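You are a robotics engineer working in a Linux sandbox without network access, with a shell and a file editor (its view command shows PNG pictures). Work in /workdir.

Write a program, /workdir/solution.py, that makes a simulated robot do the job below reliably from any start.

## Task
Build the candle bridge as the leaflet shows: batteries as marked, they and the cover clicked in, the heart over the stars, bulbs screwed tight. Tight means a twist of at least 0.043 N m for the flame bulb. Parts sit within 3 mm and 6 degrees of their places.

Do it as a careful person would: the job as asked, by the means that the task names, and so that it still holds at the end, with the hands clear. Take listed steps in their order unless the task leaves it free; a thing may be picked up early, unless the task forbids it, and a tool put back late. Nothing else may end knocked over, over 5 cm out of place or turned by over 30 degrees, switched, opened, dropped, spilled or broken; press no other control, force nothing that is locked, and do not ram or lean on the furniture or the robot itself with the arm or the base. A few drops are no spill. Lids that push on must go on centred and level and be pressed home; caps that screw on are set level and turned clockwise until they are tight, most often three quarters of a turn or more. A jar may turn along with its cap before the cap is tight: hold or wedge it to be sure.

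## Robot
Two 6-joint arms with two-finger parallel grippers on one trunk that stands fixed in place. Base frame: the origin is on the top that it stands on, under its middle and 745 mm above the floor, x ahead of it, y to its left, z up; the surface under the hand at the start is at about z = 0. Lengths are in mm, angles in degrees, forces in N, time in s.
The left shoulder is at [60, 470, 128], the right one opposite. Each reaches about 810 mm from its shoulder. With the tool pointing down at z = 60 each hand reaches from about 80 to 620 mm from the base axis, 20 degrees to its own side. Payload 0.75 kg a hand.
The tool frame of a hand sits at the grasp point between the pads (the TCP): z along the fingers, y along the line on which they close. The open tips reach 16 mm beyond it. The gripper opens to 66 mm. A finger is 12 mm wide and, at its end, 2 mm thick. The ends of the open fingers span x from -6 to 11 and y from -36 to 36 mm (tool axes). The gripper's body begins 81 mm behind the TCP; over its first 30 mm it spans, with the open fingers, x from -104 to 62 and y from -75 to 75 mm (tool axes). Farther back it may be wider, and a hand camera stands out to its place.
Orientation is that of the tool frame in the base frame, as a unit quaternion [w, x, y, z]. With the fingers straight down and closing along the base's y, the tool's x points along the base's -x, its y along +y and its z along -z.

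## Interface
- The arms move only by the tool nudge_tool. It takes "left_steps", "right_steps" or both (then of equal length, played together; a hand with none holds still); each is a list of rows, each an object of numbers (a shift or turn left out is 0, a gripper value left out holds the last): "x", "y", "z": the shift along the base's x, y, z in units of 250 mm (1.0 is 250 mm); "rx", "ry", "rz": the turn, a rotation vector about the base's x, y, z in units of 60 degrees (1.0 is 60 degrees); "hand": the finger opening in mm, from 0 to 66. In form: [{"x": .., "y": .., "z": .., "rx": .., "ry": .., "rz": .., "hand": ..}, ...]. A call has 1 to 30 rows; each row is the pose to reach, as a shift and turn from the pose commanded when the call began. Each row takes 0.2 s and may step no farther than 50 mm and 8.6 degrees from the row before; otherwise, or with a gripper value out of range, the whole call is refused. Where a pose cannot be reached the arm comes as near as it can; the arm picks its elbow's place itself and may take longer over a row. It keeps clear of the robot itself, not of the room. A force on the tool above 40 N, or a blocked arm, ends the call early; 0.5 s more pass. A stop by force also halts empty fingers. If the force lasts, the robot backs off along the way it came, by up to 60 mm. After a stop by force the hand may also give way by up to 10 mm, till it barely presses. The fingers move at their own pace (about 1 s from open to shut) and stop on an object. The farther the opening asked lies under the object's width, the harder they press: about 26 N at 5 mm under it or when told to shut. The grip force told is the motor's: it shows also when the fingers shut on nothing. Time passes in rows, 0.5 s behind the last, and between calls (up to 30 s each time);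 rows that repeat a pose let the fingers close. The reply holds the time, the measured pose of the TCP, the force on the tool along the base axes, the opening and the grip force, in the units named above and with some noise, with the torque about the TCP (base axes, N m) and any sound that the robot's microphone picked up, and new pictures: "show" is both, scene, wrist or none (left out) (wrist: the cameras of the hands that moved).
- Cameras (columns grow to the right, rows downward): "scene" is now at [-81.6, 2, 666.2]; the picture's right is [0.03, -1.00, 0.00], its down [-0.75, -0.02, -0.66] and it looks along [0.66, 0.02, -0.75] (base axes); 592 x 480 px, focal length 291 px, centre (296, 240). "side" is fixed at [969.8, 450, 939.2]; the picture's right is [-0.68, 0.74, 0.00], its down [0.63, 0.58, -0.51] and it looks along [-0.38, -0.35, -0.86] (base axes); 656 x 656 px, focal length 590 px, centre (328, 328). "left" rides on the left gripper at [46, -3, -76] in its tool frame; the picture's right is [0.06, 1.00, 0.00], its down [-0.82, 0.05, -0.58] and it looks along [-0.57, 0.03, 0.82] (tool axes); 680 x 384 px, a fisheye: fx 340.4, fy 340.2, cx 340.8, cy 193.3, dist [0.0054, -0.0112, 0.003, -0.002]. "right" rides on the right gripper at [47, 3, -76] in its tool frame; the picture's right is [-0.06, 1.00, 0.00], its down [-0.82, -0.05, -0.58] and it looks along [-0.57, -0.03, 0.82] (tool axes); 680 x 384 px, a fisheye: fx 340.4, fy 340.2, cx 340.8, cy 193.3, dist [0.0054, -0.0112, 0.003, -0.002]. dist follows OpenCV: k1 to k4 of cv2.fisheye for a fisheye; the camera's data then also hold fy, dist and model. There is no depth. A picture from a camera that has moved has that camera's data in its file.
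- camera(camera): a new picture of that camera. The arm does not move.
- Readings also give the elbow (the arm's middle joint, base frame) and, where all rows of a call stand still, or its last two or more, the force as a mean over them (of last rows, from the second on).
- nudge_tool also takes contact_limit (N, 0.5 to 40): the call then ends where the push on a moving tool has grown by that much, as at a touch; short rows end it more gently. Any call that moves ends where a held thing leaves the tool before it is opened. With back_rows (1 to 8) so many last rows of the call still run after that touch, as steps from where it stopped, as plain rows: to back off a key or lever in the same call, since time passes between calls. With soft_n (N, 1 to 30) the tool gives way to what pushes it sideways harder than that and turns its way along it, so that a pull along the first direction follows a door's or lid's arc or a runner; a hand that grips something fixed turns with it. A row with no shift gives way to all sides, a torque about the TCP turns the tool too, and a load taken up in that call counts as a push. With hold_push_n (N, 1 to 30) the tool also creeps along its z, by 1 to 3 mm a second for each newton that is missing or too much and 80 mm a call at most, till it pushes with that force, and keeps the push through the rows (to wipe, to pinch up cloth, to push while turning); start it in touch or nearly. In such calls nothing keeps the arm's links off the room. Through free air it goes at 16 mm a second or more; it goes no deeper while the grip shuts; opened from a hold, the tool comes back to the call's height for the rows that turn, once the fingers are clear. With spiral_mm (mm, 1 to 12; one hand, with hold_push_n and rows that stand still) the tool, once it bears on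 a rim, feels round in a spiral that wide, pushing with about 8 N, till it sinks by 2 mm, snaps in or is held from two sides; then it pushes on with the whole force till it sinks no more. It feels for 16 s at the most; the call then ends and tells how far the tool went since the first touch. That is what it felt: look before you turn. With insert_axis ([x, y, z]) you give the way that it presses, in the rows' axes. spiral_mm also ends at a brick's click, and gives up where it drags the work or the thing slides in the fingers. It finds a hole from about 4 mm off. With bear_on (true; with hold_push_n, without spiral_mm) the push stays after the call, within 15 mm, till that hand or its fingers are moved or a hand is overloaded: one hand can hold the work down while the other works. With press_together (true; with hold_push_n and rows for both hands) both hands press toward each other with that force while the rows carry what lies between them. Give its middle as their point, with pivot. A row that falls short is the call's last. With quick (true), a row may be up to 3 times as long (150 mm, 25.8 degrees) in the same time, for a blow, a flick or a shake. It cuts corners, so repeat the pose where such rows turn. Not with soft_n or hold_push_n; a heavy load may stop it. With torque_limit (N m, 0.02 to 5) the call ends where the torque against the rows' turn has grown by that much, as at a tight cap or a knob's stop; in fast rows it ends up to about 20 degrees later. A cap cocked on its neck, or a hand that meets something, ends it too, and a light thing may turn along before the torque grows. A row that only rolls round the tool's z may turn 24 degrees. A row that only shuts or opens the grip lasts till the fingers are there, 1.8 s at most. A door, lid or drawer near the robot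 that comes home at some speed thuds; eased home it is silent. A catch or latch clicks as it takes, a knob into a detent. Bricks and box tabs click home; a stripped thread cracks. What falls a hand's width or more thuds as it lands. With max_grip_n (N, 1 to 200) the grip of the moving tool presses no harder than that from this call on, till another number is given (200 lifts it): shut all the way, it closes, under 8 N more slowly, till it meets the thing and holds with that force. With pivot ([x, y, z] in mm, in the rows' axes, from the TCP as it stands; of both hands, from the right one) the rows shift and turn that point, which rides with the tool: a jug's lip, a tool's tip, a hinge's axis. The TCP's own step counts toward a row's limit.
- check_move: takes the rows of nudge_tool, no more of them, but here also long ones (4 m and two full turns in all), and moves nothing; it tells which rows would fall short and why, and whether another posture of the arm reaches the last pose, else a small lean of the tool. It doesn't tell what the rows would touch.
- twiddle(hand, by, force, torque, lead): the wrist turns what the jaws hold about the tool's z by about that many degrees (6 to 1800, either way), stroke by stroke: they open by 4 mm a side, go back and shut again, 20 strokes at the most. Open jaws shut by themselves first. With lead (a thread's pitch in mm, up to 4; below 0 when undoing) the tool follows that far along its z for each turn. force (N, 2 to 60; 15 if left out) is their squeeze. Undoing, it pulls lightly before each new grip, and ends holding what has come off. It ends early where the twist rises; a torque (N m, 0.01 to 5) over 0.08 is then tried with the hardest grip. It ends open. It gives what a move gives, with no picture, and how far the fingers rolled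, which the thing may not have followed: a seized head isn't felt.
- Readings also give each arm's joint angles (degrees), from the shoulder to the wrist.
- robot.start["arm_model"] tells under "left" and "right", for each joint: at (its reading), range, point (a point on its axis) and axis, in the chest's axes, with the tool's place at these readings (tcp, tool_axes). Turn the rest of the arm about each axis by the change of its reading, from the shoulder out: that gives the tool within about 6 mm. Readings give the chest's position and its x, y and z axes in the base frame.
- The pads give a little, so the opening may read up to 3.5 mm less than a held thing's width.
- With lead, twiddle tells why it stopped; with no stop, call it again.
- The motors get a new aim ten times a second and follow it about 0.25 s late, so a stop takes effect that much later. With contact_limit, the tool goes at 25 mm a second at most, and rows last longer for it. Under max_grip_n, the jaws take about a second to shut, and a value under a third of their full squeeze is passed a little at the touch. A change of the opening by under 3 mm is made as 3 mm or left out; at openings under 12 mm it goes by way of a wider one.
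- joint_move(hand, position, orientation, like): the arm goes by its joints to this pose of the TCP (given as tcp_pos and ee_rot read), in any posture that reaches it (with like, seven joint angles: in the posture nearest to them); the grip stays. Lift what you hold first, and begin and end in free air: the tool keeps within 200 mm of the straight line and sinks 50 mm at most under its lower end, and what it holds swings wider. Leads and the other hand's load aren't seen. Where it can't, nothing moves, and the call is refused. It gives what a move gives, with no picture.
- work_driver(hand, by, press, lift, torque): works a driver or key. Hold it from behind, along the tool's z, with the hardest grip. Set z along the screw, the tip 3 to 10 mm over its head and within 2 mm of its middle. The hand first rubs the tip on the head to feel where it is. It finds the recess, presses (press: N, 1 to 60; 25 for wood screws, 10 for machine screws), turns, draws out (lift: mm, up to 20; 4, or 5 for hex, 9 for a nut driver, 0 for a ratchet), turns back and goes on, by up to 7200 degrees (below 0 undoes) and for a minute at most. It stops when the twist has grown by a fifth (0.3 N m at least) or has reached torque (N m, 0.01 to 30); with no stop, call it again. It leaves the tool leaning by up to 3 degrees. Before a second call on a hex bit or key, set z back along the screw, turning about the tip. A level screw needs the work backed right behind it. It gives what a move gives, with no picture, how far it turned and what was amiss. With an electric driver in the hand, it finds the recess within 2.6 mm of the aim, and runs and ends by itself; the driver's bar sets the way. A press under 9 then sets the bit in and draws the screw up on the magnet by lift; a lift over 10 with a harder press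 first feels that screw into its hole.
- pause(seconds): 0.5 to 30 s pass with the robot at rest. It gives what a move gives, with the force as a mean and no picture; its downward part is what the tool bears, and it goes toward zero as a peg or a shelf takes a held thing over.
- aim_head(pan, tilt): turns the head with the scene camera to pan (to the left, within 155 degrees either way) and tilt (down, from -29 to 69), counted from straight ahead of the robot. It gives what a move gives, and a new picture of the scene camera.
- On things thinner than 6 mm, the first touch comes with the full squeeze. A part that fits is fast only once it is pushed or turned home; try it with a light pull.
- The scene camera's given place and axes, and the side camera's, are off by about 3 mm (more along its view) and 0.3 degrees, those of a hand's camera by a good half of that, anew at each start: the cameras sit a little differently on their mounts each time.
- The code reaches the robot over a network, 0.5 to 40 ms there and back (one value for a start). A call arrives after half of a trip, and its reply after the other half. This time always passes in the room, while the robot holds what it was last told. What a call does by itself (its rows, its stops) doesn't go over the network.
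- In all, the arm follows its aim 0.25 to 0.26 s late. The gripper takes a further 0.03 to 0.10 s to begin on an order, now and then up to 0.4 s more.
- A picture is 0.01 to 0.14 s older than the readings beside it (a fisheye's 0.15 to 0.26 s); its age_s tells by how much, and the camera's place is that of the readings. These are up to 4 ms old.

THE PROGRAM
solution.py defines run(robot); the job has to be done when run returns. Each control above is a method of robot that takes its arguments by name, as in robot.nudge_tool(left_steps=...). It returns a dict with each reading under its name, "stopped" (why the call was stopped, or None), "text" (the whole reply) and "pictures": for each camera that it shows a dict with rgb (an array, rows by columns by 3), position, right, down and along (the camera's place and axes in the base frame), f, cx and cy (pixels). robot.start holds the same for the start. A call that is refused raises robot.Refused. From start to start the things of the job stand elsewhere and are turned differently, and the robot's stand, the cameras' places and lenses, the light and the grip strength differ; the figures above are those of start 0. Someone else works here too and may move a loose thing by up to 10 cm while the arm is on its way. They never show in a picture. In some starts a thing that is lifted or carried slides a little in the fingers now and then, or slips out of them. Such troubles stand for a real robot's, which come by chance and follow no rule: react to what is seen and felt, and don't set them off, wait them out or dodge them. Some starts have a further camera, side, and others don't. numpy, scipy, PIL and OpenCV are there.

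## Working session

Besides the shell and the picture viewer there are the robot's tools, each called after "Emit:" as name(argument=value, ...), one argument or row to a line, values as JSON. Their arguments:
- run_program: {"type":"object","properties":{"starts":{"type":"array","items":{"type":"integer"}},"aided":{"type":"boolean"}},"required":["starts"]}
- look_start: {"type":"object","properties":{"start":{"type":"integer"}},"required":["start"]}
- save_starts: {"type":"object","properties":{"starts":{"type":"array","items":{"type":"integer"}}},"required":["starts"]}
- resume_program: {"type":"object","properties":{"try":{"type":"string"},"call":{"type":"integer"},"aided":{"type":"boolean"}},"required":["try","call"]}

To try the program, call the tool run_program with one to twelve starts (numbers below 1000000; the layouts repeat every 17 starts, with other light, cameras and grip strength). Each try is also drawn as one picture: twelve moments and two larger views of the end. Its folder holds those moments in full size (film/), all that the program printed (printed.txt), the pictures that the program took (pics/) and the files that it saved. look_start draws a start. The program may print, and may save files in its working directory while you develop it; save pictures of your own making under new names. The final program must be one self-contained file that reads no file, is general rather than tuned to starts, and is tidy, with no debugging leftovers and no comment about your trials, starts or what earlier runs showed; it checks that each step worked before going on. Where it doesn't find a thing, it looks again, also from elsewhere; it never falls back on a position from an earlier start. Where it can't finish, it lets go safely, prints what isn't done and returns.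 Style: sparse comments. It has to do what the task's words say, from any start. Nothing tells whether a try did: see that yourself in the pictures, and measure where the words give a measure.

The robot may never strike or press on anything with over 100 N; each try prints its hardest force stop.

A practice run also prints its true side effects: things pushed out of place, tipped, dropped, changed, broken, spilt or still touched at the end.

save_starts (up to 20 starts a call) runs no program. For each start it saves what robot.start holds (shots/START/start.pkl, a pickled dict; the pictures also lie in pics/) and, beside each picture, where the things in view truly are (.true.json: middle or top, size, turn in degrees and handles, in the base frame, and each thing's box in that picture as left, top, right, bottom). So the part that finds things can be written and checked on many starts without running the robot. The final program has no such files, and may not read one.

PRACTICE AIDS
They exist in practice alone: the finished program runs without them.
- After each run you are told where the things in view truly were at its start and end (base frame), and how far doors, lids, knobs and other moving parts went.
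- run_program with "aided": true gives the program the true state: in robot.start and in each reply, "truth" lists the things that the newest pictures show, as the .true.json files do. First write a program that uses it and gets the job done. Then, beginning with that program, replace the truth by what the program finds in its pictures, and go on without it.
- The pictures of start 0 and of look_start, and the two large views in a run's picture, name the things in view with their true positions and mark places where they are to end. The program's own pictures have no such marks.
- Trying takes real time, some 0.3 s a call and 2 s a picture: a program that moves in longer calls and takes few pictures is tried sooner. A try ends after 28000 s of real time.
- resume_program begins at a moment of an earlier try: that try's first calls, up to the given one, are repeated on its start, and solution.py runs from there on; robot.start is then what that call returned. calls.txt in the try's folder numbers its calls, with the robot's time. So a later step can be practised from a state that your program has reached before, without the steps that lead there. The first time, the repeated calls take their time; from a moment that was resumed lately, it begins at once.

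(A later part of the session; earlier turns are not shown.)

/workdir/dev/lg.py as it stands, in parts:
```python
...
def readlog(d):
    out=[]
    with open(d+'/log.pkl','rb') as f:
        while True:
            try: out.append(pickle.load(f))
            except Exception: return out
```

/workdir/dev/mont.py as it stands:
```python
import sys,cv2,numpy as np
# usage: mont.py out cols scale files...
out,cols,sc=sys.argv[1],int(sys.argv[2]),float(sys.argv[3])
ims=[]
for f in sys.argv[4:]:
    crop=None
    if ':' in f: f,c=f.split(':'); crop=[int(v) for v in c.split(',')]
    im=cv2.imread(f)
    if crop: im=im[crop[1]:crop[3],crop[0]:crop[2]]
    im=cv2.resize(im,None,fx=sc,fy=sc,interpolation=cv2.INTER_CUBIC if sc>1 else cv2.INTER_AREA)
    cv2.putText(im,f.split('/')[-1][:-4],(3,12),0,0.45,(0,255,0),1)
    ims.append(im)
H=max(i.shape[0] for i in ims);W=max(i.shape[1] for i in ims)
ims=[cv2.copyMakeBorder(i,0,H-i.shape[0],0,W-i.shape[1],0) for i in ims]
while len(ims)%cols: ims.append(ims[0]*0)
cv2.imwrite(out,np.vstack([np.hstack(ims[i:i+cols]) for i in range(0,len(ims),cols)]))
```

```bash
cd /workdir && cat src/30_view.py; grep -n "bulb 3" -A200 runs/034_start56/notes.txt | head -120 | cut -c1-200
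```

```text
# ---------------------------------------------------------------- pictures and fitting

class View:
    """A picture with the pose of its camera and whatever blocks its sight."""

    def __init__(self, picture):
        self.rgb = picture['rgb'].astype(np.float32)
        u, _, v = np.linalg.svd(np.c_[picture['right'], picture['down'], picture['along']])
        self.pose = at(*picture['position'])
        self.pose[:3, :3] = u @ v
        self.f = np.array([picture['f'], picture.get('fy', picture['f'])])
        self.centre = np.array([picture['cx'], picture['cy']]) - .5
        self.dist = picture.get('dist')
        self.log = np.log(cv2.GaussianBlur(self.rgb, (0, 0), .8) + 12)
        self.blocker = Shape()
        self.doubt = np.zeros((6, 0))
        self._slopes = {}

    def _bend(self, t):
        return t * (1 + t * t * np.polyval(self.dist[::-1], t * t))

    def pixels(self, q):
        if self.dist is None:
            return q[..., :2] / np.maximum(q[..., 2:], 1e-3) * self.f + self.centre
        r = np.hypot(q[..., 0], q[..., 1]) + 1e-9
        t = np.minimum(np.arctan2(r, q[..., 2]), 1.5)
        return q[..., :2] * (self._bend(t) / r)[..., None] * self.f + self.centre

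    def project(self, points):
        return self.pixels(carry(inv(self.pose), points))

    def mm_per_px(self, q):
        return np.linalg.norm(q, axis=-1) / self.f[0]

    def rays(self, uv):
        m = (np.asarray(uv, float) - self.centre) / self.f
        r = np.linalg.norm(m, axis=-1, keepdims=True) + 1e-9
        t = np.arctan(r) if self.dist is None else r
        for _ in range(0 if self.dist is None else 4):
            t = t + r - self._bend(t)
        return np.concatenate([m / r * np.sin(t), np.cos(t)], -1) @ self.pose[:3, :3].T

    def on_level(self, uv, z):
        d = self.rays(uv)
        return pos(self.pose) + d * (z - self.pose[2, 3]) / np.minimum(d[..., 2:], -.02)

    def inside(self, uv, rim=4):
        h, w = self.rgb.shape[:2]
        ok = (uv[..., 0] > rim) & (uv[..., 0] < w - 1 - rim) & (uv[..., 1] > rim) & (uv[..., 1] < h - 1 - rim)
        return ok if self.dist is None else ok & (np.linalg.norm(uv - self.centre, axis=-1) < 355)

    def clear(self, q):
        """Which points (camera frame) the picture can show."""
        return self.inside(self.pixels(q)) & ~self.blocker.hides(np.zeros(3), q, spare=0, grow=1.2)

    def slopes(self, blur):
        if blur not in self._slopes:
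            smooth = cv2.GaussianBlur(self.log, (0, 0), blur)
            self._slopes[blur] = [np.gradient(smooth, axis=a) * 2.5 * np.hypot(blur, 1.3) for a in (1, 0)]
        return self._slopes[blur]

    def sample(self, image, uv):
        uv = uv.astype(np.float32)
        return cv2.remap(image, uv[..., 0], uv[..., 1], cv2.INTER_LINEAR, borderMode=cv2.BORDER_REPLICATE)


class Fit:
    """Fits a shape to a view. The columns of `slack` are the one-sigma twists that its pose may take."""

    def __init__(self, view, shape, pose, slack, camera=True, search=True):
        self.view, self.shape, self.prior = view, shape, pose
        self.doubt = view.doubt if camera else np.zeros((6, 0))
        self.k = self.doubt.shape[1]
        self.slack = slack
        self.basis = np.c_[-lever(pos(pose) - pos(view.pose)) @ self.doubt, slack]
        self.z = np.zeros(self.basis.shape[1])
        self.information = np.zeros((len(self.z),) * 2)
        self.seen = self.matched = 0
        self.scatter = np.inf
        best = None
        for z in self._starts() if search else [self.z]:
            self.z = z
            for reach in (7, 5, 3.5, 2.5, 2.5):
                self._refine(reach)
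            merit = self.matched - .4 * self.seen - self.z @ self.z
            if best is None or merit > best[0]:
                best = merit, self.z, self.information, self.seen, self.matched, self.scatter
        _, self.z, self.information, self.seen, self.matched, self.scatter = best
        self.camera, self.pose = self._poses(self.z)
        self.share = self.matched / max(self.seen, 1)

    def _poses(self, z):
        return (twisted(self.view.pose, self.doubt @ z[:self.k]), twisted(self.prior, self.slack @ z[self.k:]))

    def _edges(self, z, everywhere=False):
        camera, pose = self._poses(z)
        T = inv(camera) @ pose
        p, out, kind = self.shape.edges(pos(inv(T)))
        q, out = carry(T, p), out @ T[:3, :3].T
        keep = self.view.inside(self.view.pixels(q), -30) if everywhere else self.view.clear(q)
        q, out, kind = q[keep], out[keep], kind[keep]
        R = camera[:3, :3]
        arm = (q - pos(T)) @ R.T
        basis = np.c_[-lever(pos(pose) - pos(camera)) @ self.doubt, self.slack]
        moves = basis[None, :3] + np.cross(basis[3:].T[None] * RAD, arm[:, None]).transpose(0, 2, 1)
        return q, out, kind, np.einsum('ji,njk->nik', R, moves)

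    def _starts(self):
        """Promising poses from a random search over the prior, narrowed in rounds."""
        view, rng = self.view, np.random.default_rng(0)
        q, out, kind, moves = self._edges(self.z, everywhere=True)
        if len(q) < 6:
            return [self.z]
        pick = rng.permutation(len(q))[:220]
        q, out, kind, moves = q[pick], out[pick], kind[pick], moves[pick]
        uv, mix = view.pixels(q), MIXES[np.where(kind == ANY, LIGHT, kind)]
        normal = unit(view.pixels(q + .2 * out) - uv)
        grid = np.stack(np.meshgrid(np.arange(0, view.rgb.shape[1], 4.), np.arange(0, view.rgb.shape[0], 4.)), -1)
        rays = view.rays(grid.reshape(-1, 2)) @ view.pose[:3, :3]
        usable = view.clear(rays * np.median(np.linalg.norm(q, axis=1))).reshape(grid.shape[:2]).astype(np.float32)
        sensitivity = (view.pixels(q[:, None] + .02 * moves.transpose(0, 2, 1)) - uv[:, None]) / .02
        gain, axes = np.linalg.eigh(np.einsum('nia,nja->ij', sensitivity, sensitivity) / len(q))
        gain = np.sqrt(np.maximum(gain, 1e-9))
        if gain.max() < 1.5:
            return [self.z]

        def score(zs, blur):
            p = view.pixels(q + np.einsum('nik,sk->sni', moves, zs))
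            gx, gy = (np.einsum('snc,nc->sn', view.sample(g, p), mix) for g in view.slopes(blur))
            rise = -(gx * normal[:, 0] + gy * normal[:, 1])
            rise = np.where(kind == ANY, abs(rise), rise)
            rise = np.clip((rise - .6 * abs(gx * normal[:, 1] - gy * normal[:, 0])) / .3, 0, 1)
            ok = view.sample(usable, p / 4) * view.inside(p)
            return (rise * ok + .25 * (1 - ok)).mean(1) - .004 * (zs * zs).sum(1)

        live = gain > .7
        zs = (rng.normal(size=(int(np.clip(60 * gain.max(), 300, 3000)), len(gain))) * 1.3 * live) @ axes.T
        starts = zs[:0]
        for blur, step in ((5., 7.), (5., 5.), (3., 3.5), (3., 2.5), (1.5, 2.), (1.5, 0.)):
            if blur > gain.max() and step:
                continue
            order = np.argsort(-score(zs, blur))
            starts = []
            for z in zs[order[:400]]:
                if len(starts) < 12 and all(norm((z - s) @ axes * gain) > 3 + step for s in starts):
                    starts.append(z)
            noise = rng.normal(size=(70 * len(starts), len(gain))) * np.minimum(step / gain, .8) * live
            zs = np.vstack([starts, np.repeat(starts, 70, 0) + noise @ axes.T])
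        return starts[:3]

    def _offsets(self, q, out, kind, reach):
        """How far out (px) the picture's edge lies from each model point, and how sure that is."""
        view = self.view
        t = np.arange(-reach - 4, reach + 4.1, .5)
        uv = view.pixels(q[:, None] + out[:, None] * (view.mm_per_px(q)[:, None] * t)[..., None])
        slope = -gaussian_filter1d(view.sample(view.log, uv), 1.5, axis=1, order=1) * 8
        rise = np.where(kind[:, None] == ANY, .5 * np.linalg.norm(slope, axis=2),
                        np.einsum('ntc,nc->nt', slope, MIXES[kind]))
        peak = (rise[:, 8:-8] >= rise[:, 7:-9]) & (rise[:, 8:-8] >= rise[:, 9:-7])
        merit = np.minimum(rise[:, 8:-8], .5) * peak * np.exp(-.5 * (t[8:-8] / reach) ** 2)
        rows, i = np.arange(len(q)), merit.argmax(1) + 8
        strength = np.where(merit.max(1) > 0, rise[rows, i], 0)

        # The edge lies where the colour changes fastest between the colours on its two sides.
        colour = view.sample(view.rgb, uv)
        change = unit(colour[rows, i + 5] - colour[rows, i - 5])
        steep = gaussian_filter1d(np.einsum('ntc,nc->nt', colour, change), 2., order=1)
        i = i - 3 + steep[rows[:, None], i[:, None] + np.arange(-3, 4)].argmax(1)
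        a, b, c = steep[rows, i - 1], steep[rows, i], steep[rows, i + 1]
        offset = t[i] + .25 * np.clip((a - c) / np.minimum(a - 2 * b + c, -1e-6), -1, 1)
        return offset, np.clip((strength - .05) / .1, 0, 1)

    def _refine(self, reach):
        q, out, kind, moves = self._edges(self.z)
        self.seen, self.matched = len(q), 0
        if len(q) < 4:
            return
        offset, sure = self._offsets(q, out, kind, reach)
        J = np.einsum('ni,nik->nk', out, moves) / self.view.mm_per_px(q)[:, None]
        step, spread = np.zeros(len(self.z)), reach / 4
        for _ in range(6):
            miss = offset - J @ step
            weight = sure / (1 + (miss / spread) ** 2) ** 2 / (1.5 * spread) ** 2
            self.information = J.T @ (weight[:, None] * J)
            step = np.linalg.solve(self.information + np.eye(len(step)), J.T @ (weight * offset) - self.z)
        self.z = self.z + step
        miss = abs(offset - J @ step)
        good = (sure > .3) & (miss < 1.2)
        self.matched = int(good.sum())
        self.scatter = float(np.sqrt(np.mean(miss[good] ** 2))) if good.any() else np.inf

    def spread(self):
        """The one-sigma twists that remain of the pose as the camera sees it."""
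        return self.basis @ np.linalg.cholesky(np.linalg.inv(self.information + np.eye(len(self.z))))

    def lining(self):
        """The picture's colours just inside the fitted edges."""
        q, out, _, _ = self._edges(self.z)
        return self.view.sample(self.view.log, self.view.pixels(q - 2 * out)[None]) if len(q) else np.zeros((1, 3))

    def good(self, share=.55, count=20):
        return self.share >= share and self.matched >= count


def slack(shift=0., rise=0., tilt=0., spin=0.):
    """Twists for a thing that stands on a level surface."""
    return np.diag([shift, shift, rise, tilt, tilt, spin])

1154:STEP bulb 3
1155-1245 travel<park<dress miss [-0.1  0.6  0.6] r [ 309.9 -507.   300.6] F [ 7.9 -0.4  6.2] tq -0.03 open 27.9   
1156-1245 choose overlook<locate [0 0 0]
1157-1246 travel<overlook<locate miss [ 1.6 -2.8  0.5] l [599.5 454.7 141.5] F [-18.4   0.9  -4.1] tq -0.02 open 66.0   
1158-1247    fit 252 fit<sight<locate 58/58 sc 0.13 moved [ 3.2  2.2 -0.   0.  -0.  -0. ] cam [-0.1 -0.1  0.1 -0.   0.  -0. ]
1159-1247 choose easiest<take_part [-78   8]
1160-1247 choose take_part<dress 0
1161-1248 travel<grasp<take_part miss [-0.5 -1.2 -1.8] l [603.9 458.7  68.7] F [19.6 -0.8 -0.7] tq 0.04 open 66.0   
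1162-1249    fit 253 fit<sight<need 74/74 sc 0.18 moved [ 0.2  0.  -0.   0.  -0.   0. ] cam [-0.   0.1  0.1 -0.   0.   0. ]
1163-1250 fingers 34 l [602.4 459.   69.1] F [11.5 -0.4 -2.2] tq 0.05 open 32.9   
1164-1251 settle True [ 0.2  0.8  1.6  0.  -0.2  0.1] l [604.8 460.7  72.2] F [-13.2   0.   -0.7] tq 0.03 open 32.9   
1165-1252 glide<go<grasp miss [-0.3 -0.7 -0.4] l [608.6 459.1  39.5] F [0.3 0.1 3.8] tq 0.03 open 32.9   
1166-1258 settle False [ 0.7 -0.7 -0.2  0.  -0.2  0.2] l [610.1 459.1  35.7] F [ 8.1 -0.3 -0.8] tq 0.01 open 32.9   
1167-1259 fingers 0 l [609.  459.3  35.2] F [ 1.3 -0.1 -0.8] tq 0.03 open 18.0   
1168-1260 glide<go<take_part miss [-0.4  0.1 -1.3] l [608.6 459.4  63.9] F [ 2.4 -0.1 -6.5] tq -0.04 open 18.0 held [610.2 459.4  32.7]  
1169-1261    fit 254 inspect<thread_part<dress 52/53 sc 0.34 moved [-0.4 -0.1 -0.9 -0.1  0.2 -0. ]
1170-1261 choose thread_part<dress -78
1171-1261 choose peer<thread_part [302.5  54.8 298. ]
1172-1263 travel<thread_part<dress miss [ 0.5 -0.2  2.2] l [303.   54.6 300.1] F [ 4.4 -7.   0.8] tq -0.03 open 18.0 held [303.4  53.1 268. ]  
1173-1264    fit 255 inspect<thread_part<dress 51/53 sc 0.33 moved [ 0.  -0.4 -0.4 -0.1  0.1 -0. ]
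1174-1264    fit 256 fit<sight<thread_part 250/391 sc 0.52 moved [ 1.7 -2.6  0.   0.   0.  -0.2] cam [-0.4  0.6 -1.1 -0.1 -0.1  0. ]
1175-1264 choose peer<thread_part [311.9  54.2 268.4]
1176-1265 travel<thread_part<dress miss [ 0.4 -0.7 -0.2] l [312.3  53.4 268.2] F [ 10.4 -17.7   8.9] tq 0.04 open 18.0 held [312.7  51.6 235.7]  
1177-1266    fit 257 inspect<thread_part<dress 53/53 sc 0.34 moved [ 0.2 -0.  -0.3  0.5 -0.1  0.1]
1178-1266    fit 258 fit<sight<need 202/327 sc 0.44 moved [ 0.1 -0.1  0.   0.   0.  -0. ] cam [-0.   0.1 -0.7 -0.1 -0.  -0. ]
1179-1266    fit 259 fit<find_post<thread_part 24/24 sc 0.28 moved [ 0.1 -0.1  0.  -0.   0.   0. ]
1180-1267 glide<go<thread_part miss [ 0.2  0.6 -0.7] l [312.2  54.9 254.1] F [  9.9 -16.4   7.7] tq 0.06 open 18.0 held [312.7  52.9 221.3]  
1181-1269 settle True [-0.   0.  -1.   0.1  0.1  0. ] l [312.   54.3 252.8] F [-0.9  1.5 -4.1] tq 0.00 open 18.0 held [312.4  52.2 220. ]  
1182-1270 glide<thread_part<dress miss [-0.8  0.3  2.9] l [311.2  54.6 244.6] F [  9.1 -15.5   8.2] tq 0.04 open 18.0 held [311.7  52.3 211.9]  
1183-1270 choose thread_part<dress 7.0
1184-1271 glide<thread_part<dress miss [ 0.6 -0.  -0.2] l [312.6  54.3 241.5] F [ 4.7 -7.  10.3] tq 0.05 open 18.0 held [313.2  52.  208.8]  
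1185-1273 fingers 26.4 l [313.1  53.7 240.6] F [ 6.  -9.3  4.9] tq 0.03 open 26.0   
1186-1275 glide<withdraw<dress miss [-0.1  0.5  1.2] l [313.1  54.1 265.9] F [-8.1 12.7 -8.7] tq -0.03 open 26.0   
1187-1276 glide<withdraw<dress miss [0.4 0.1 1.6] l [313.4  54.2 291.5] F [ -9.   14.1 -10.3] tq -0.03 open 26.0   
1188-1277 glide<withdraw<dress miss [0.5 0.1 1.4] l [314.   54.3 316.9] F [ -9.2  14.6 -11.9] tq -0.03 open 26.0   
1189-1278 travel<face<review miss [ 1.3  1.3 -0.6] l [424.8 136.  215.5] F [-5.3  3.2  0.9] tq 0.00 open 26.0   
1190-1279 fingers 66.0 l [425.2 136.1 213.1] F [-15.1   7.3  -3.7] tq -0.05 open 66.0   
1191-1280    fit 260 fit<sight<need 853/1188 sc 0.57 moved [ 0.   1.  -0.  -0.   0.   0.2] cam [-0.  -0.2  0.7  0.2 -0.   0. ]
1192-1280    fit 261 fit<offset<review 58/66 sc 0.47 moved [-0.3 -0.6  1.   0.9 -0.4  0. ]
1193-1280 OFFSET bulb [-0.3 -0.6  1.   0.9 -0.4  0. ]
1194:CHECKPOINT bulb 3 call 1280 t 2261.7 cpu 156
1195:STEP tightening bulb 3
1196-1280 choose overlook<screw [-58.8  12.    0. ]
1197-1282 travel<overlook<screw miss [-0.7 -0.2 -0.6] l [308.4  58.4 300.9] F [ 10.1 -16.4  10.2] tq 0.01 open 66.0   
1198-1283    fit 262 fit<sight<seen 458/708 sc 0.52 moved [ 0.6 -0.5  0.   0.   0.  -0.1] cam [-0.3  0.1 -0.5 -0.  -0.1  0. ]
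1199-1283    fit 263 seen<screw<drive 54/76 sc 0.44 moved [ 0.  -0.1 -1.   0.8  0.6  0. ]
1200-1284 fingers 30 l [308.6  59.1 300.9] F [ 4.7 -7.3  2.3] tq -0.02 open 30.1   
1201-1285 travel<screw<drive miss [ 0.  -0.3  1.9] l [306.7  62.8 284.8] F [ -9.7  15.3 -10.7] tq 0.02 open 30.1   
1202-1286 glide<go<screw miss [-0.2 -0.1  0.1] l [313.   52.2 241. ] F [ 10.9 -18.4   8. ] tq -0.01 open 30.1   
1203-1287 roll -160.0 twist 0.000 [312.6  53.1 240.5] 30.1 
1204-1288    fit 264 fit<sight<seen 322/470 sc 0.52 moved [-0.4  1.1 -0.  -0.  -0.  -0.2] cam [ 0.1 -0.5  1.1  0.3  0.   0. ]
1205-1288    fit 265 seen<screw<drive 61/73 sc 0.40 moved [-0.  -0.4  0.7  0.   0.  -0. ]
1206-1293 settle True [-0.1 -0.1  0.9 -0.1 -0.1 -0.1] l [312.4  53.4 243.4] F [-4.1  5.6 -6. ] tq -0.02 open 30.1   
1207-1294 fingers 0 l [312.6  53.1 244.3] F [-0.4  0.2 -0.9] tq -0.01 open 18.0   
1208-1295 bear 2 l [312.3  53.6 244.2] F [ 10.6 -17.6   9.9] tq 0.00 open 18.0   
1209-1296 roll 60.0 twist -0.038 [311.5  53.3 245.7] 18.9 
1210-1297 roll 60.0 twist 0.010 [311.   54.7 245.6] 18.9 
1211-1298 roll 60.0 twist 0.019 [311.4  53.8 245.2] 18.9 
1212-1299 roll 60.0 twist -0.010 [311.5  53.8 245.2] 18.9 
1213-1300 roll 60.0 twist 0.031 [311.5  54.2 245.2] 18.9 
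1214-1301 roll 20.0 twist 0.040 [312.1  53.6 243.7] 18.9 
1215-1303 fingers 28 l [312.4  53.2 243.7] F [ 4.9 -7.7  4. ] tq 0.01 open 27.9   
1216-1306 roll -320.0 twist -0.012 [311.9  53.9 243.1] 27.9 
1217-1307    fit 266 fit<sight<seen 259/431 sc 0.52 moved [ 0.2  0.  -0.  -0.   0.  -0.1] cam [-0.3 -0.1  1.2  0.1 -0.2  0. ]
1218-1307    fit 267 seen<screw<drive 20/60 sc 0.54 moved [-5.  -0.4  1.7  0.4 -3.7 -0. ]
1219-1308    fit 268 fit<sight<seen 267/431 sc 0.55 moved [ 0.  0. -0. -0.  0.  0.] cam [-0.  -0.   0.1  0.  -0.  -0. ]
1220-1308    fit 269 seen<screw<drive 22/60 sc 0.52 moved [-5.4  0.3  1.6  0.4 -3.3 -0. ]
1221-1308 TROUBLE seen<screw<drive<<module> the bulb is not in its socket
1222-1309 fingers 33.9 l [312.5  53.2 245.1] F [ 3.6 -5.5  2.8] tq -0.02 open 33.8   
1223-1311 glide<withdraw<recover miss [-0.3  0.4  1.7] l [312.1  53.6 270.8] F [ -9.6  15.6 -10.4] tq 0.00 open 33.8   
1224-1312 glide<withdraw<recover miss [-0.1  0.4 -3.1] l [307.   62.3 291.7] F [-6.2 10.5 -9.1] tq -0.07 open 33.8   
1225-1313 glide<withdraw<recover miss [-0.8  0.8  0.9] l [297.2  77.9 316.6] F [ 0.6 -1.4 -5.3] tq 0.01 open 33.8   
1226-1314 fingers 33.9 r [ 308.2 -507.6  301.9] F [1.7 0.1 1.5] tq -0.02 open 33.8   
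1227-1315 choose overlook<screw [-58.7  12.    0. ]
1228-1318 travel<overlook<screw miss [ 0.6  0.4 -1.8] l [310.1  59.7 298.5] F [  8.4 -14.4   7.8] tq 0.02 open 33.8   
1229-1319 fingers 66.0 l [310.3  59.5 298.6] F [  9.2 -16.    9.3] tq 0.06 open 66.0   
1230-1320    fit 270 fit<sight<seen 415/678 sc 0.56 moved [ 0.1 -1.   0.   0.   0.   0.2] cam [-0.   0.  -0.8 -0.  -0.  -0. ]
1231-1320    fit 271 seen<screw<drive 15/75 sc 0.44 moved [-1.3  2.  -1.  -0.7 -0.5  0. ]
1232-1321    fit 272 fit<sight<seen 399/672 sc 0.54 moved [-0.2  0.  -0.  -0.  -0.   0.1] cam [ 0.1  0.   0.   0.   0.  -0. ]
1233-1321    fit 273 seen<screw<drive 12/75 sc 0.47 moved [-1.2  1.9 -0.9 -0.7 -0.4  0. ]
1234-1321 TROUBLE seen<screw<drive<<module> the bulb is not in its socket
1235-1323 fingers 39.8 r [ 307.5 -508.2  302.5] F [ 3.1 -0.5  0.9] tq -0.03 open 40.0   
1236-1324 choose overlook<screw [-58.8  12.    0. ]
1237-1325 travel<overlook<screw miss [-0.7  0.1  1.5] l [308.6  58.4 301.9] F [-7.1 13.4 -9.9] tq -0.04 open 66.0   
1238-1326    fit 274 fit<sight<seen 392/688 sc 0.52 moved [-0.2  0.1  0.  -0.   0.   0. ] cam [-0.  -0.1 -0.2  0.1 -0.  -0. ]
1239-1326    fit 275 seen<screw<drive 12/73 sc 0.42 moved [-0.7  2.  -0.8 -0.7 -0.3  0. ]
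1240-1327    fit 276 fit<sight<seen 392/684 sc 0.52 moved [-0.2  0.2  0.  -0.  -0.   0.1] cam [ 0.  -0.  -0.1  0.   0.  -0. ]
1241-1327    fit 277 seen<screw<drive 14/73 sc 0.55 moved [-1.5  1.5 -0.7 -0.4 -0.7  0. ]
1242-1327 TROUBLE seen<screw<drive<<module> the bulb is not in its socket
1243-1329 fingers 46.0 r [ 307.4 -508.7  302.8] F [ 1.9 -1.  -1.5] tq 0.05 open 45.9   
1244-1331 travel<park<search miss [-1.   0.3  0.6] l [309.  507.9 300.6] F [8.2 0.6 5.1] tq -0.03 open 66.0   
1245-1332    fit 278 spot<search<drive 1265/1641 sc 0.48 moved [ 7.8  1.   0.   0.   0.  -0.8]
1246-1332 choose overlook<screw [-58.7  12.    0. ]
1247-1333 travel<overlook<screw miss [-0.6  1.2  1.9] l [309.9  59.6 303.2] F [-7.3 12.5 -8.2] tq -0.04 open 66.0   
1248-1334    fit 279 fit<sight<seen 394/667 sc 0.53 moved [-1.5  0.3 -0.  -0.  -0.  -0.3] cam [ 0.1 -0.   0.4  0.   0.   0. ]
1249-1334    fit 280 seen<screw<drive 15/75 sc 0.51 moved [-1.1  1.6 -0.8 -0.6 -0.5 -0. ]
1250-1335    fit 281 fit<sight<seen 396/661 sc 0.55 moved [-0.2  0.3 -0.  -0.   0.   0. ] cam [ 0.  -0.1  0.2  0.  -0.  -0. ]
1251-1335    fit 282 seen<screw<drive 15/75 sc 0.64 moved [-1.   1.5 -0.7 -0.5 -0.5  0. ]
1252-1335 TROUBLE seen<screw<drive<<module> the bulb is not in its socket
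1253-1337 choose overlook<screw [-58.8  12.    0. ]
1254-1338 travel<overlook<screw miss [ 0.5 -0.6 -0.4] l [309.4  58.4 300.8] F [ 6.4 -9.9  8. ] tq 0.01 open 66.0   
1255-1339    fit 283 fit<sight<seen 388/673 sc 0.53 moved [-0.  -0.6  0.  -0.   0.  -0.1] cam [-0. -0.  0.  0. -0.  0.]
1256-1339    fit 284 seen<screw<drive 17/75 sc 0.55 moved [-1.4  1.5 -0.8 -0.5 -0.6 -0. ]
1257-1340    fit 285 fit<sight<seen 393/676 sc 0.54 moved [ 0.1 -0.1 -0.  -0.   0.  -0. ] cam [-0.  -0.   0.1  0.  -0.   0. ]
1258-1340    fit 286 seen<screw<drive 11/75 sc 0.54 moved [-1.3  1.2 -0.6 -0.4 -0.5 -0. ]
1259-1340 TROUBLE seen<screw<drive<<module> the bulb is not in its socket
1260-1342 choose overlook<screw [-58.8  12.    0. ]
1261-1343 travel<overlook<screw miss [0.3 0.6 3.2] l [309.3  58.9 304.5] F [-2.3  4.  -4.8] tq -0.02 open 66.0   
1262-1344    fit 287 fit<sight<seen 394/678 sc 0.52 moved [ 0.2  0.1 -0.   0.  -0.   0. ] cam [ 0.  0.  0. -0.  0. -0.]
1263-1344    fit 288 seen<screw<drive 15/73 sc 0.51 moved [-1.5  1.5 -0.8 -0.5 -0.7  0. ]
1264-1345    fit 289 fit<sight<seen 394/678 sc 0.53 moved [-0.1  0.1 -0.   0.  -0.   0. ] cam [ 0. -0.  0. -0.  0. -0.]
1265-1345    fit 290 seen<screw<drive 16/73 sc 0.59 moved [-1.4  1.3 -0.7 -0.4 -0.6 -0. ]
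1266-1345 TROUBLE seen<screw<drive<<module> the bulb is not in its socket
1267-1348 travel<park<search miss [-1.3 -0.6  0.9] l [308.7 507.  300.9] F [7.9 0.7 4.7] tq 0.01 open 66.0   
1268-1349    fit 291 spot<search<drive 1262/1641 sc 0.49 moved [ 7.8  1.   0.   0.   0.  -0.8]
1269-1349 choose overlook<screw [-58.7  12.    0. ]
1270-1350 travel<overlook<screw miss [-1.  -2.5  1.8] l [309.5  55.9 303.1] F [-0.4  1.4  0.6] tq 0.01 open 66.0   
1271-1351    fit 292 fit<sight<seen 379/658 sc 0.53 moved [-1.5  0.3  0.  -0.  -0.  -0.4] cam [ 0.1 -0.1 -0.1  0.   0.1  0. ]
1272-1351    fit 293 seen<screw<drive 10/71 sc 0.48 moved [-1.1  1.2 -0.7 -0.5 -0.4 -0. ]
1273-1352    fit 294 fit<sight<seen 389/658 sc 0.54 moved [-0.  0.  0. -0. -0.  0.] cam [ 0.  -0.  -0.1  0.   0.  -0. ]
```

```bash
cd /workdir && python3 dev/mont.py tmp/m.png 2 1.0 runs/034_start56/fit263.jpg runs/034_start56/fit265.jpg runs/034_start56/fit267.jpg runs/034_start56/fit271.jpg; ls runs/034_start56 | grep -v fit | head -50; ls runs/034_start56/film
```

```text
arch.ckpt
battery_1.ckpt
battery_2.ckpt
battery_3.ckpt
bulb_1.ckpt
bulb_2.ckpt
bulb_3.ckpt
bulb_4.ckpt
bulb_5.ckpt
calls.txt
cover.ckpt
film
film.png
heart.ckpt
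log.pkl
making_room.ckpt
markings.ckpt
notes.txt
pics
plinth.ckpt
printed.txt
ring_1.ckpt
ring_2.ckpt
ring_3.ckpt
ring_4.ckpt
ring_5.ckpt
sleeve_1.ckpt
sleeve_2.ckpt
sleeve_3.ckpt
sleeve_4.ckpt
sleeve_5.ckpt
solution.py
survey.ckpt
tightening_bulb_1.ckpt
tightening_bulb_2.ckpt
tightening_bulb_4.ckpt
tightening_bulb_5.ckpt
00_0s.png
01_78s.png
02_128s.png
03_257s.png
04_396s.png
05_692s.png
06_858s.png
07_1179s.png
08_1454s.png
09_1987s.png
10_2323s.png
11_2413s.png
```

View /workdir/tmp/m.png

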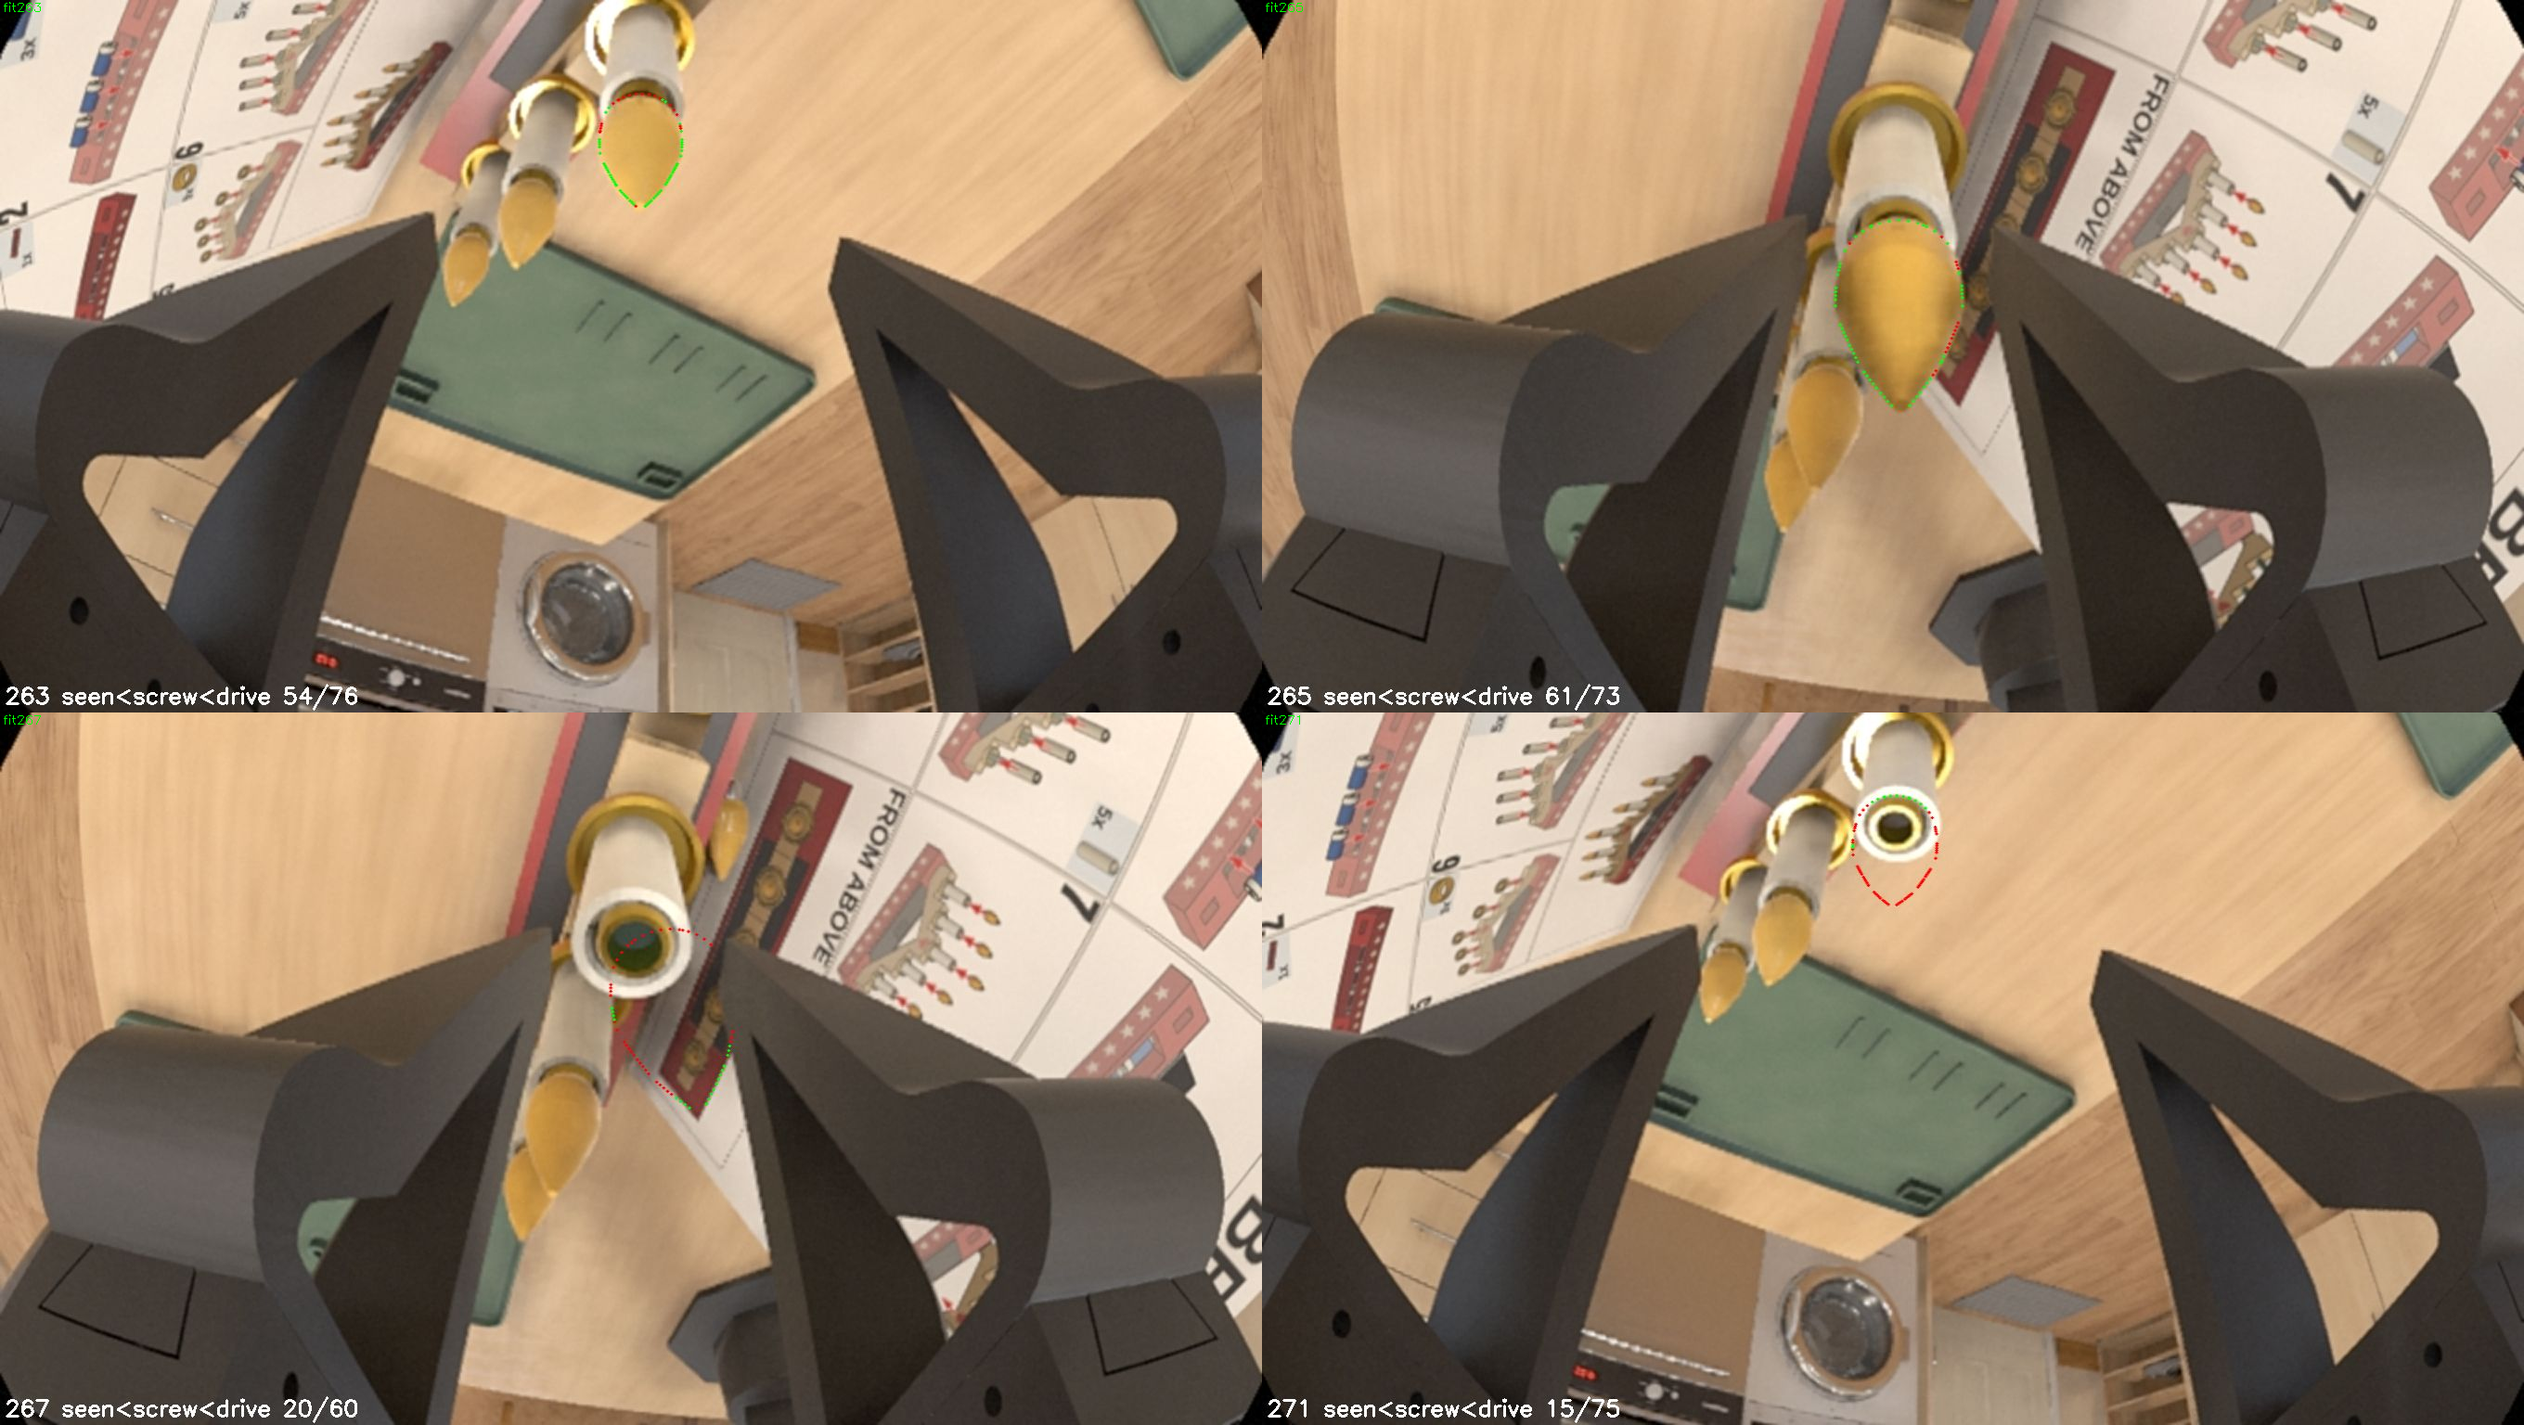

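```bash
cd /workdir && cat dev/lg.py | head -30; python3 - <<'E'
import sys; sys.path.insert(0,'dev')
import pickle
from lg import *
L=readlog('runs/034_start56/log.pkl') if 'readlog' in dir() else None
print(type(L), len(L))
print(L[1294] if L else '')
E
```

```text
import pickle
def readlog(d):
    out=[]
    with open(d+'/log.pkl','rb') as f:
        while True:
            try: out.append(pickle.load(f))
            except Exception: return outTraceback (most recent call last):
  File "<stdin>", line 4, in <module>
  File "/workdir/dev/lg.py", line 4, in readlog
    with open(d+'/log.pkl','rb') as f:
         ~~~~^^^^^^^^^^^^^^^^^^^
NotADirectoryError: [Errno 20] Not a directory: 'runs/034_start56/log.pkl/log.pkl'
```

```bash
cd /workdir && cat dev/devlib.py; cat dev/bulbs.py
```

```text
import contextlib as _ctx, pickle, time, sys as _sys, copyreg as _copyreg, traceback as _tb
np.set_printoptions(precision=1, suppress=True, linewidth=200)
_LOG = open('notes.txt', 'w')
_R = [None]; _BASE = [0]; _AIDED = [False]; _JOB = [None]; _VERB = [True]
def say(*a):
    print(*a, file=_LOG); _LOG.flush()
def ncall(): return _BASE[0] + _R[0].n
def _who(k=2, n=3):
    out = []
    f = _sys._getframe(k)
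    while f and len(out) < n:
        name = f.f_code.co_name
        if not name.startswith('_') and name not in ('run', 'attempt', '<lambda>', '<genexpr>', '<listcomp>', 'wrapped'): out.append(name)
        f = f.f_back
    return '<'.join(out)
def state(arm, tag=''):
    r = arm.reply; T = arm.pose
    say(ncall(), tag, arm.side[0], pos(T), 'F', np.array(r.get(arm.side + '_mean force', r[arm.side + '_wrist_force'])), 'tq %.2f' % arm.twist, 'open', arm.opening,
        ('held ' + str(pos(arm.held.pose))) if arm.held else '', arm.stopped or '', r.get('heard') or '')
def truth(robot, name=None):
    r = robot.camera(camera='side' if 'side' in robot.start['pictures'] else 'scene')
    return [(t['name'], t['centre'], t['yaw'], t['tilt']) for t in r.get('truth', []) if name is None or name in t['name']]
_nfit = [0]
_fit_init = Fit.__init__
def _logged_fit(self, view, shape, pose, slack, camera=True, search=True):
    _fit_init(self, view, shape, pose, slack, camera, search)
    _nfit[0] += 1
    im = (255 * (view.rgb[:, :, ::-1] / 255.) ** .75).astype(np.uint8); im = cv2.resize(im, None, fx=2, fy=2, interpolation=cv2.INTER_CUBIC)
    q, out, kind, _ = self._edges(self.z)
    if len(q) >= 4:
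        off, sure = self._offsets(q, out, kind, 2.5)
        for u, ok in zip(view.pixels(q), (sure > .3) & (abs(off) < 1.2)):
            cv2.circle(im, tuple(int(v) for v in np.round(((u + .5) * 2 - .5) * 8)), 8, (0, 255, 0) if ok else (0, 0, 255), -1, cv2.LINE_AA, 3)
    text = '%d %s %d/%d' % (_nfit[0], _who(2, 3), self.matched, self.seen)
    cv2.putText(im, text, (5, im.shape[0] - 10), 0, .8, (255, 255, 255), 2)
    cv2.imwrite('fit%03d.jpg' % _nfit[0], im, [1, 80])
    say(ncall(), '   fit', text, 'sc %.2f' % self.scatter, 'moved', twist_between(pose, self.pose), *(('cam', twist_between(view.pose, self.camera)) if self.k else ()))
Fit.__init__ = _logged_fit

def _wrap(cls, name, after):
    f = getattr(cls, name)
    def wrapped(self, *a, **k):
        r = f(self, *a, **k); after(self, r, *a, **k); return r
    setattr(cls, name, wrapped)
_wrap(Arm, 'follow', lambda s, r, poses: state(s, '%s miss %s' % (_who(3, 3), twist_between(poses[-1], s.pose)[:3])))
_wrap(Arm, 'settle', lambda s, r, T, *a, **k: state(s, 'settle %s %s' % (r, twist_between(T, s.pose))))
_wrap(Arm, 'bear', lambda s, r, T, force, *a, **k: state(s, 'bear %s' % force))
_wrap(Arm, 'fingers', lambda s, r, o, **k: state(s, 'fingers %s' % o))
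_wrap(Arm, 'roll', lambda s, r, a, **k: say(ncall(), 'roll %.1f twist %.3f' % (a, s.twist), pos(s.pose), s.opening, s.stopped or ''))
_wrap(Bench, 'choose', lambda s, r, arm, *a, **k: say(ncall(), 'choose', _who(3, 2), r.keywords if isinstance(r, partial) else pos(r) if np.ndim(r) == 2 else np.array(r)))
_wrap(Job, 'offset', lambda s, r, arm, thing, *a: say(ncall(), 'OFFSET', thing.kind, r))
_contrast = contrast
def contrast(*a):
    r = _contrast(*a); say(ncall(), 'CONTRAST', _who(2, 2), '%.2f' % r); return r
_take = Arm.take
def _logged_take(self, reply):
    _take(self, reply)
    if reply.get('heard') and _R[0]: say(ncall(), 'HEARD', reply['heard'])
    if reply.get('stopped') and _R[0]: say(ncall(), 'STOPPED', reply['stopped'], reply[self.side + '_wrist_force'])
Arm.take = _logged_take
_trouble_init = Trouble.__init__
def _logged_trouble(self, *a):
    _trouble_init(self, *a); say(ncall(), 'TROUBLE', _who(2, 4), *a)
Trouble.__init__ = _logged_trouble

_OURS = ('Job', 'Arm', 'Thing', 'Shape', 'View')
class _P(pickle.Pickler):
    def persistent_id(self, o):
        return o.__name__ if isinstance(o, type) and o.__name__ in _OURS else None
    def reducer_override(self, o):
        if type(o).__name__ in _OURS:
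            d = dict(o.__dict__)
            if 'robot' in d: d['robot'] = None
            if type(o).__name__ == 'View': d.update(rgb=np.zeros(o.rgb.shape, np.uint8), log=None, _slopes={})
            if type(o).__name__ == 'Arm': d['reply'] = {k: v for k, v in o.reply.items() if k != 'pictures'}
            return (_copyreg._reconstructor, (type(o), object, None), d)
        return NotImplemented
class _U(pickle.Unpickler):
    def persistent_load(self, n): return globals()[n]
def save(job, name):
    job._call = ncall()
    with open(name.replace(' ', '_') + '.ckpt', 'wb') as f: _P(f).dump(job)
    say('CHECKPOINT', name, 'call', ncall(), 't', max(job.left.reply['t'], job.right.reply['t']), 'cpu %.0f' % time.process_time())
def load(robot, path):
    job = _U(open('/workdir/runs/' + path.replace(' ', '_') + '.ckpt', 'rb')).load(); job.robot = job.left.robot = job.right.robot = robot
    _BASE[0] = job._call
    for t in job.things:
        make = {'ring': ring_shape, 'bulb': bulb_shape, 'battery': cell_shape, 'arch': arch_shape}.get(t.kind)
        if make: t.shape = make()
    return job
def begin(robot):
    _AIDED[0] = 'truth' in robot.start
    _R[0] = _Logged(robot)
    return _R[0]

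_attempt = Job.attempt
def drive(robot, resume=None, until=None, skip=()):
    """resume = 'RUN/step done last'"""
    robot = begin(robot)
    job = load(robot, resume) if resume else Job(robot)
    _JOB[0] = job
    todo = resume is None
    try:
        for name, step in job.steps():
            if not todo:
                todo = name == resume.split('/')[1]
                continue
            if any(name.startswith(s) for s in skip): continue
            say('STEP', name)
            if not job.attempt(name, step):
                say('GAVE UP', name); print('GAVE UP', name)
                job.finish()
                return
            if not name.startswith('clearing'): save(job, name)
            if name == until: break
        else: job.finish()
        say('DONE'); print('DONE', ncall())
    except Exception:
        say(_tb.format_exc()); print(_tb.format_exc()[-400:])


_DROPPED = []; _PLAN = {}; _STEP = [None]; _NF = [0]
def drops(robot, plan, resume=None, until=None, skip=('tightening', 'last look'), only=None):
    """plan: step name -> list of (nth carrying move, share of it) to choose from; the fingers open there once."""
    seed = int(abs(np.sum(robot.start['right_tcp_pos']) * 10 + robot.start['pictures'].get('scene', {'rgb': np.zeros(1)})['rgb'].sum())) % 100000
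    rng = np.random.default_rng(seed)
    for k, v in plan.items():
        c = v[rng.integers(len(v))]
        if c: _PLAN[k] = c
    send = Arm.send
    def dropping(self, commands, hand=None, **o):
        c = _PLAN.get(_STEP[0])
        if c and self.held and hand is None and 'follow' in _who(2, 1):
            _NF[0] += 1
            if _NF[0] == c[0]:
                del _PLAN[_STEP[0]]
                k = max(1, int(c[1] * (len(commands) - 2)))
                commands = (commands + commands[-1:] * 4)[:k + 4]
                if len(commands) > 22:
                    send(self, commands[:-16]); commands = commands[-16:]
                parts = list(Arm._rows(self, commands, None))
                if len(parts) == 1:
                    end, steps = parts[0]
                    steps = [dict(s, hand=self.span + 9.) if n >= len(steps) - 4 else s for n, s in enumerate(steps)]
                    self.take(self.robot.nudge_tool(**{self.side + '_steps': steps})); self.rest()
                    say(ncall(), 'DEVDROP', _STEP[0], c, pos(self.held.pose)); _DROPPED.append(self.held)
                    self.fingers(0); self.dropped = self.let_go()
                    raise Trouble('the thing slipped out')
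        return send(self, commands, hand, **o)
    Arm.send = dropping
    search = Hands.search; misses = {}
    def searching(self, arm, thing):
        if misses.get(id(thing), 0) >= 1: raise Trouble('(no second search)')
        try: search(self, arm, thing)
        except Trouble:
            misses[id(thing)] = misses.get(id(thing), 0) + 1; raise
        say(ncall(), 'FOUND', thing.kind, pos(thing.pose), 'x', thing.pose[:3, 0], 'z', thing.pose[:3, 2])
    Hands.search = searching
    robot = begin(robot)
    job = load(robot, resume) if resume else Job(robot)
    todo = resume is None; res = []
    try:
        for name, step in job.steps():
            if not todo:
                todo = name == resume.split('/')[1]
                continue
            if any(name.startswith(s) for s in skip) or only and name not in only: continue
            if name == 'cover' and any('LOST' in r for r in res): continue
            say('STEP', name); _STEP[0] = name; _NF[0] = 0; c = _PLAN.get(name)
            with _ctx.redirect_stdout(_LOG): ok = job.attempt(name, step, 6)
            if c or not ok: res.append('%s%s %s' % (name, c or '', 'ok' if ok else 'LOST'))
            if not ok:
                say('GAVE UP', name)
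                job.finish()
                if _AIDED[0]: say('TRUTH', [t for t in truth(robot) if name.split()[0][:4] in t[0]])
                if name in ('survey', 'plinth', 'markings', 'heart', 'arch'): break
                job.finish()
            save(job, name)
            if name == until: break
        job.finish()
    except Exception:
        say(_tb.format_exc()); print(_tb.format_exc()[-300:])
    say('RESULT', res); print(sum('ok' in r for r in res), 'ok;', [r for r in res if 'LOST' in r])
import sys,re
for run in sys.argv[1:]:
    cur=None; out=[]
    for l in open('/workdir/runs/%s/notes.txt'%run):
        if l.startswith('STEP'):
            cur=l.strip() if 'tightening' in l else None
            if cur: out.append('\n'+run+' '+cur+': ')
        elif cur:
            m=re.match(r'\d+ roll (\S+) twist (\S+)',l)
            if m:
                a=float(m[1]); out.append(' |' if a<0 else ' %s%d'%('' if a>10 else '*',round(float(m[2])*100)))
            if 'TROUBLE' in l or 'STOPPED' in l or 'HEARD' in l: out.append(' <'+l.strip()[:90]+'>')
    print(''.join(out))
```

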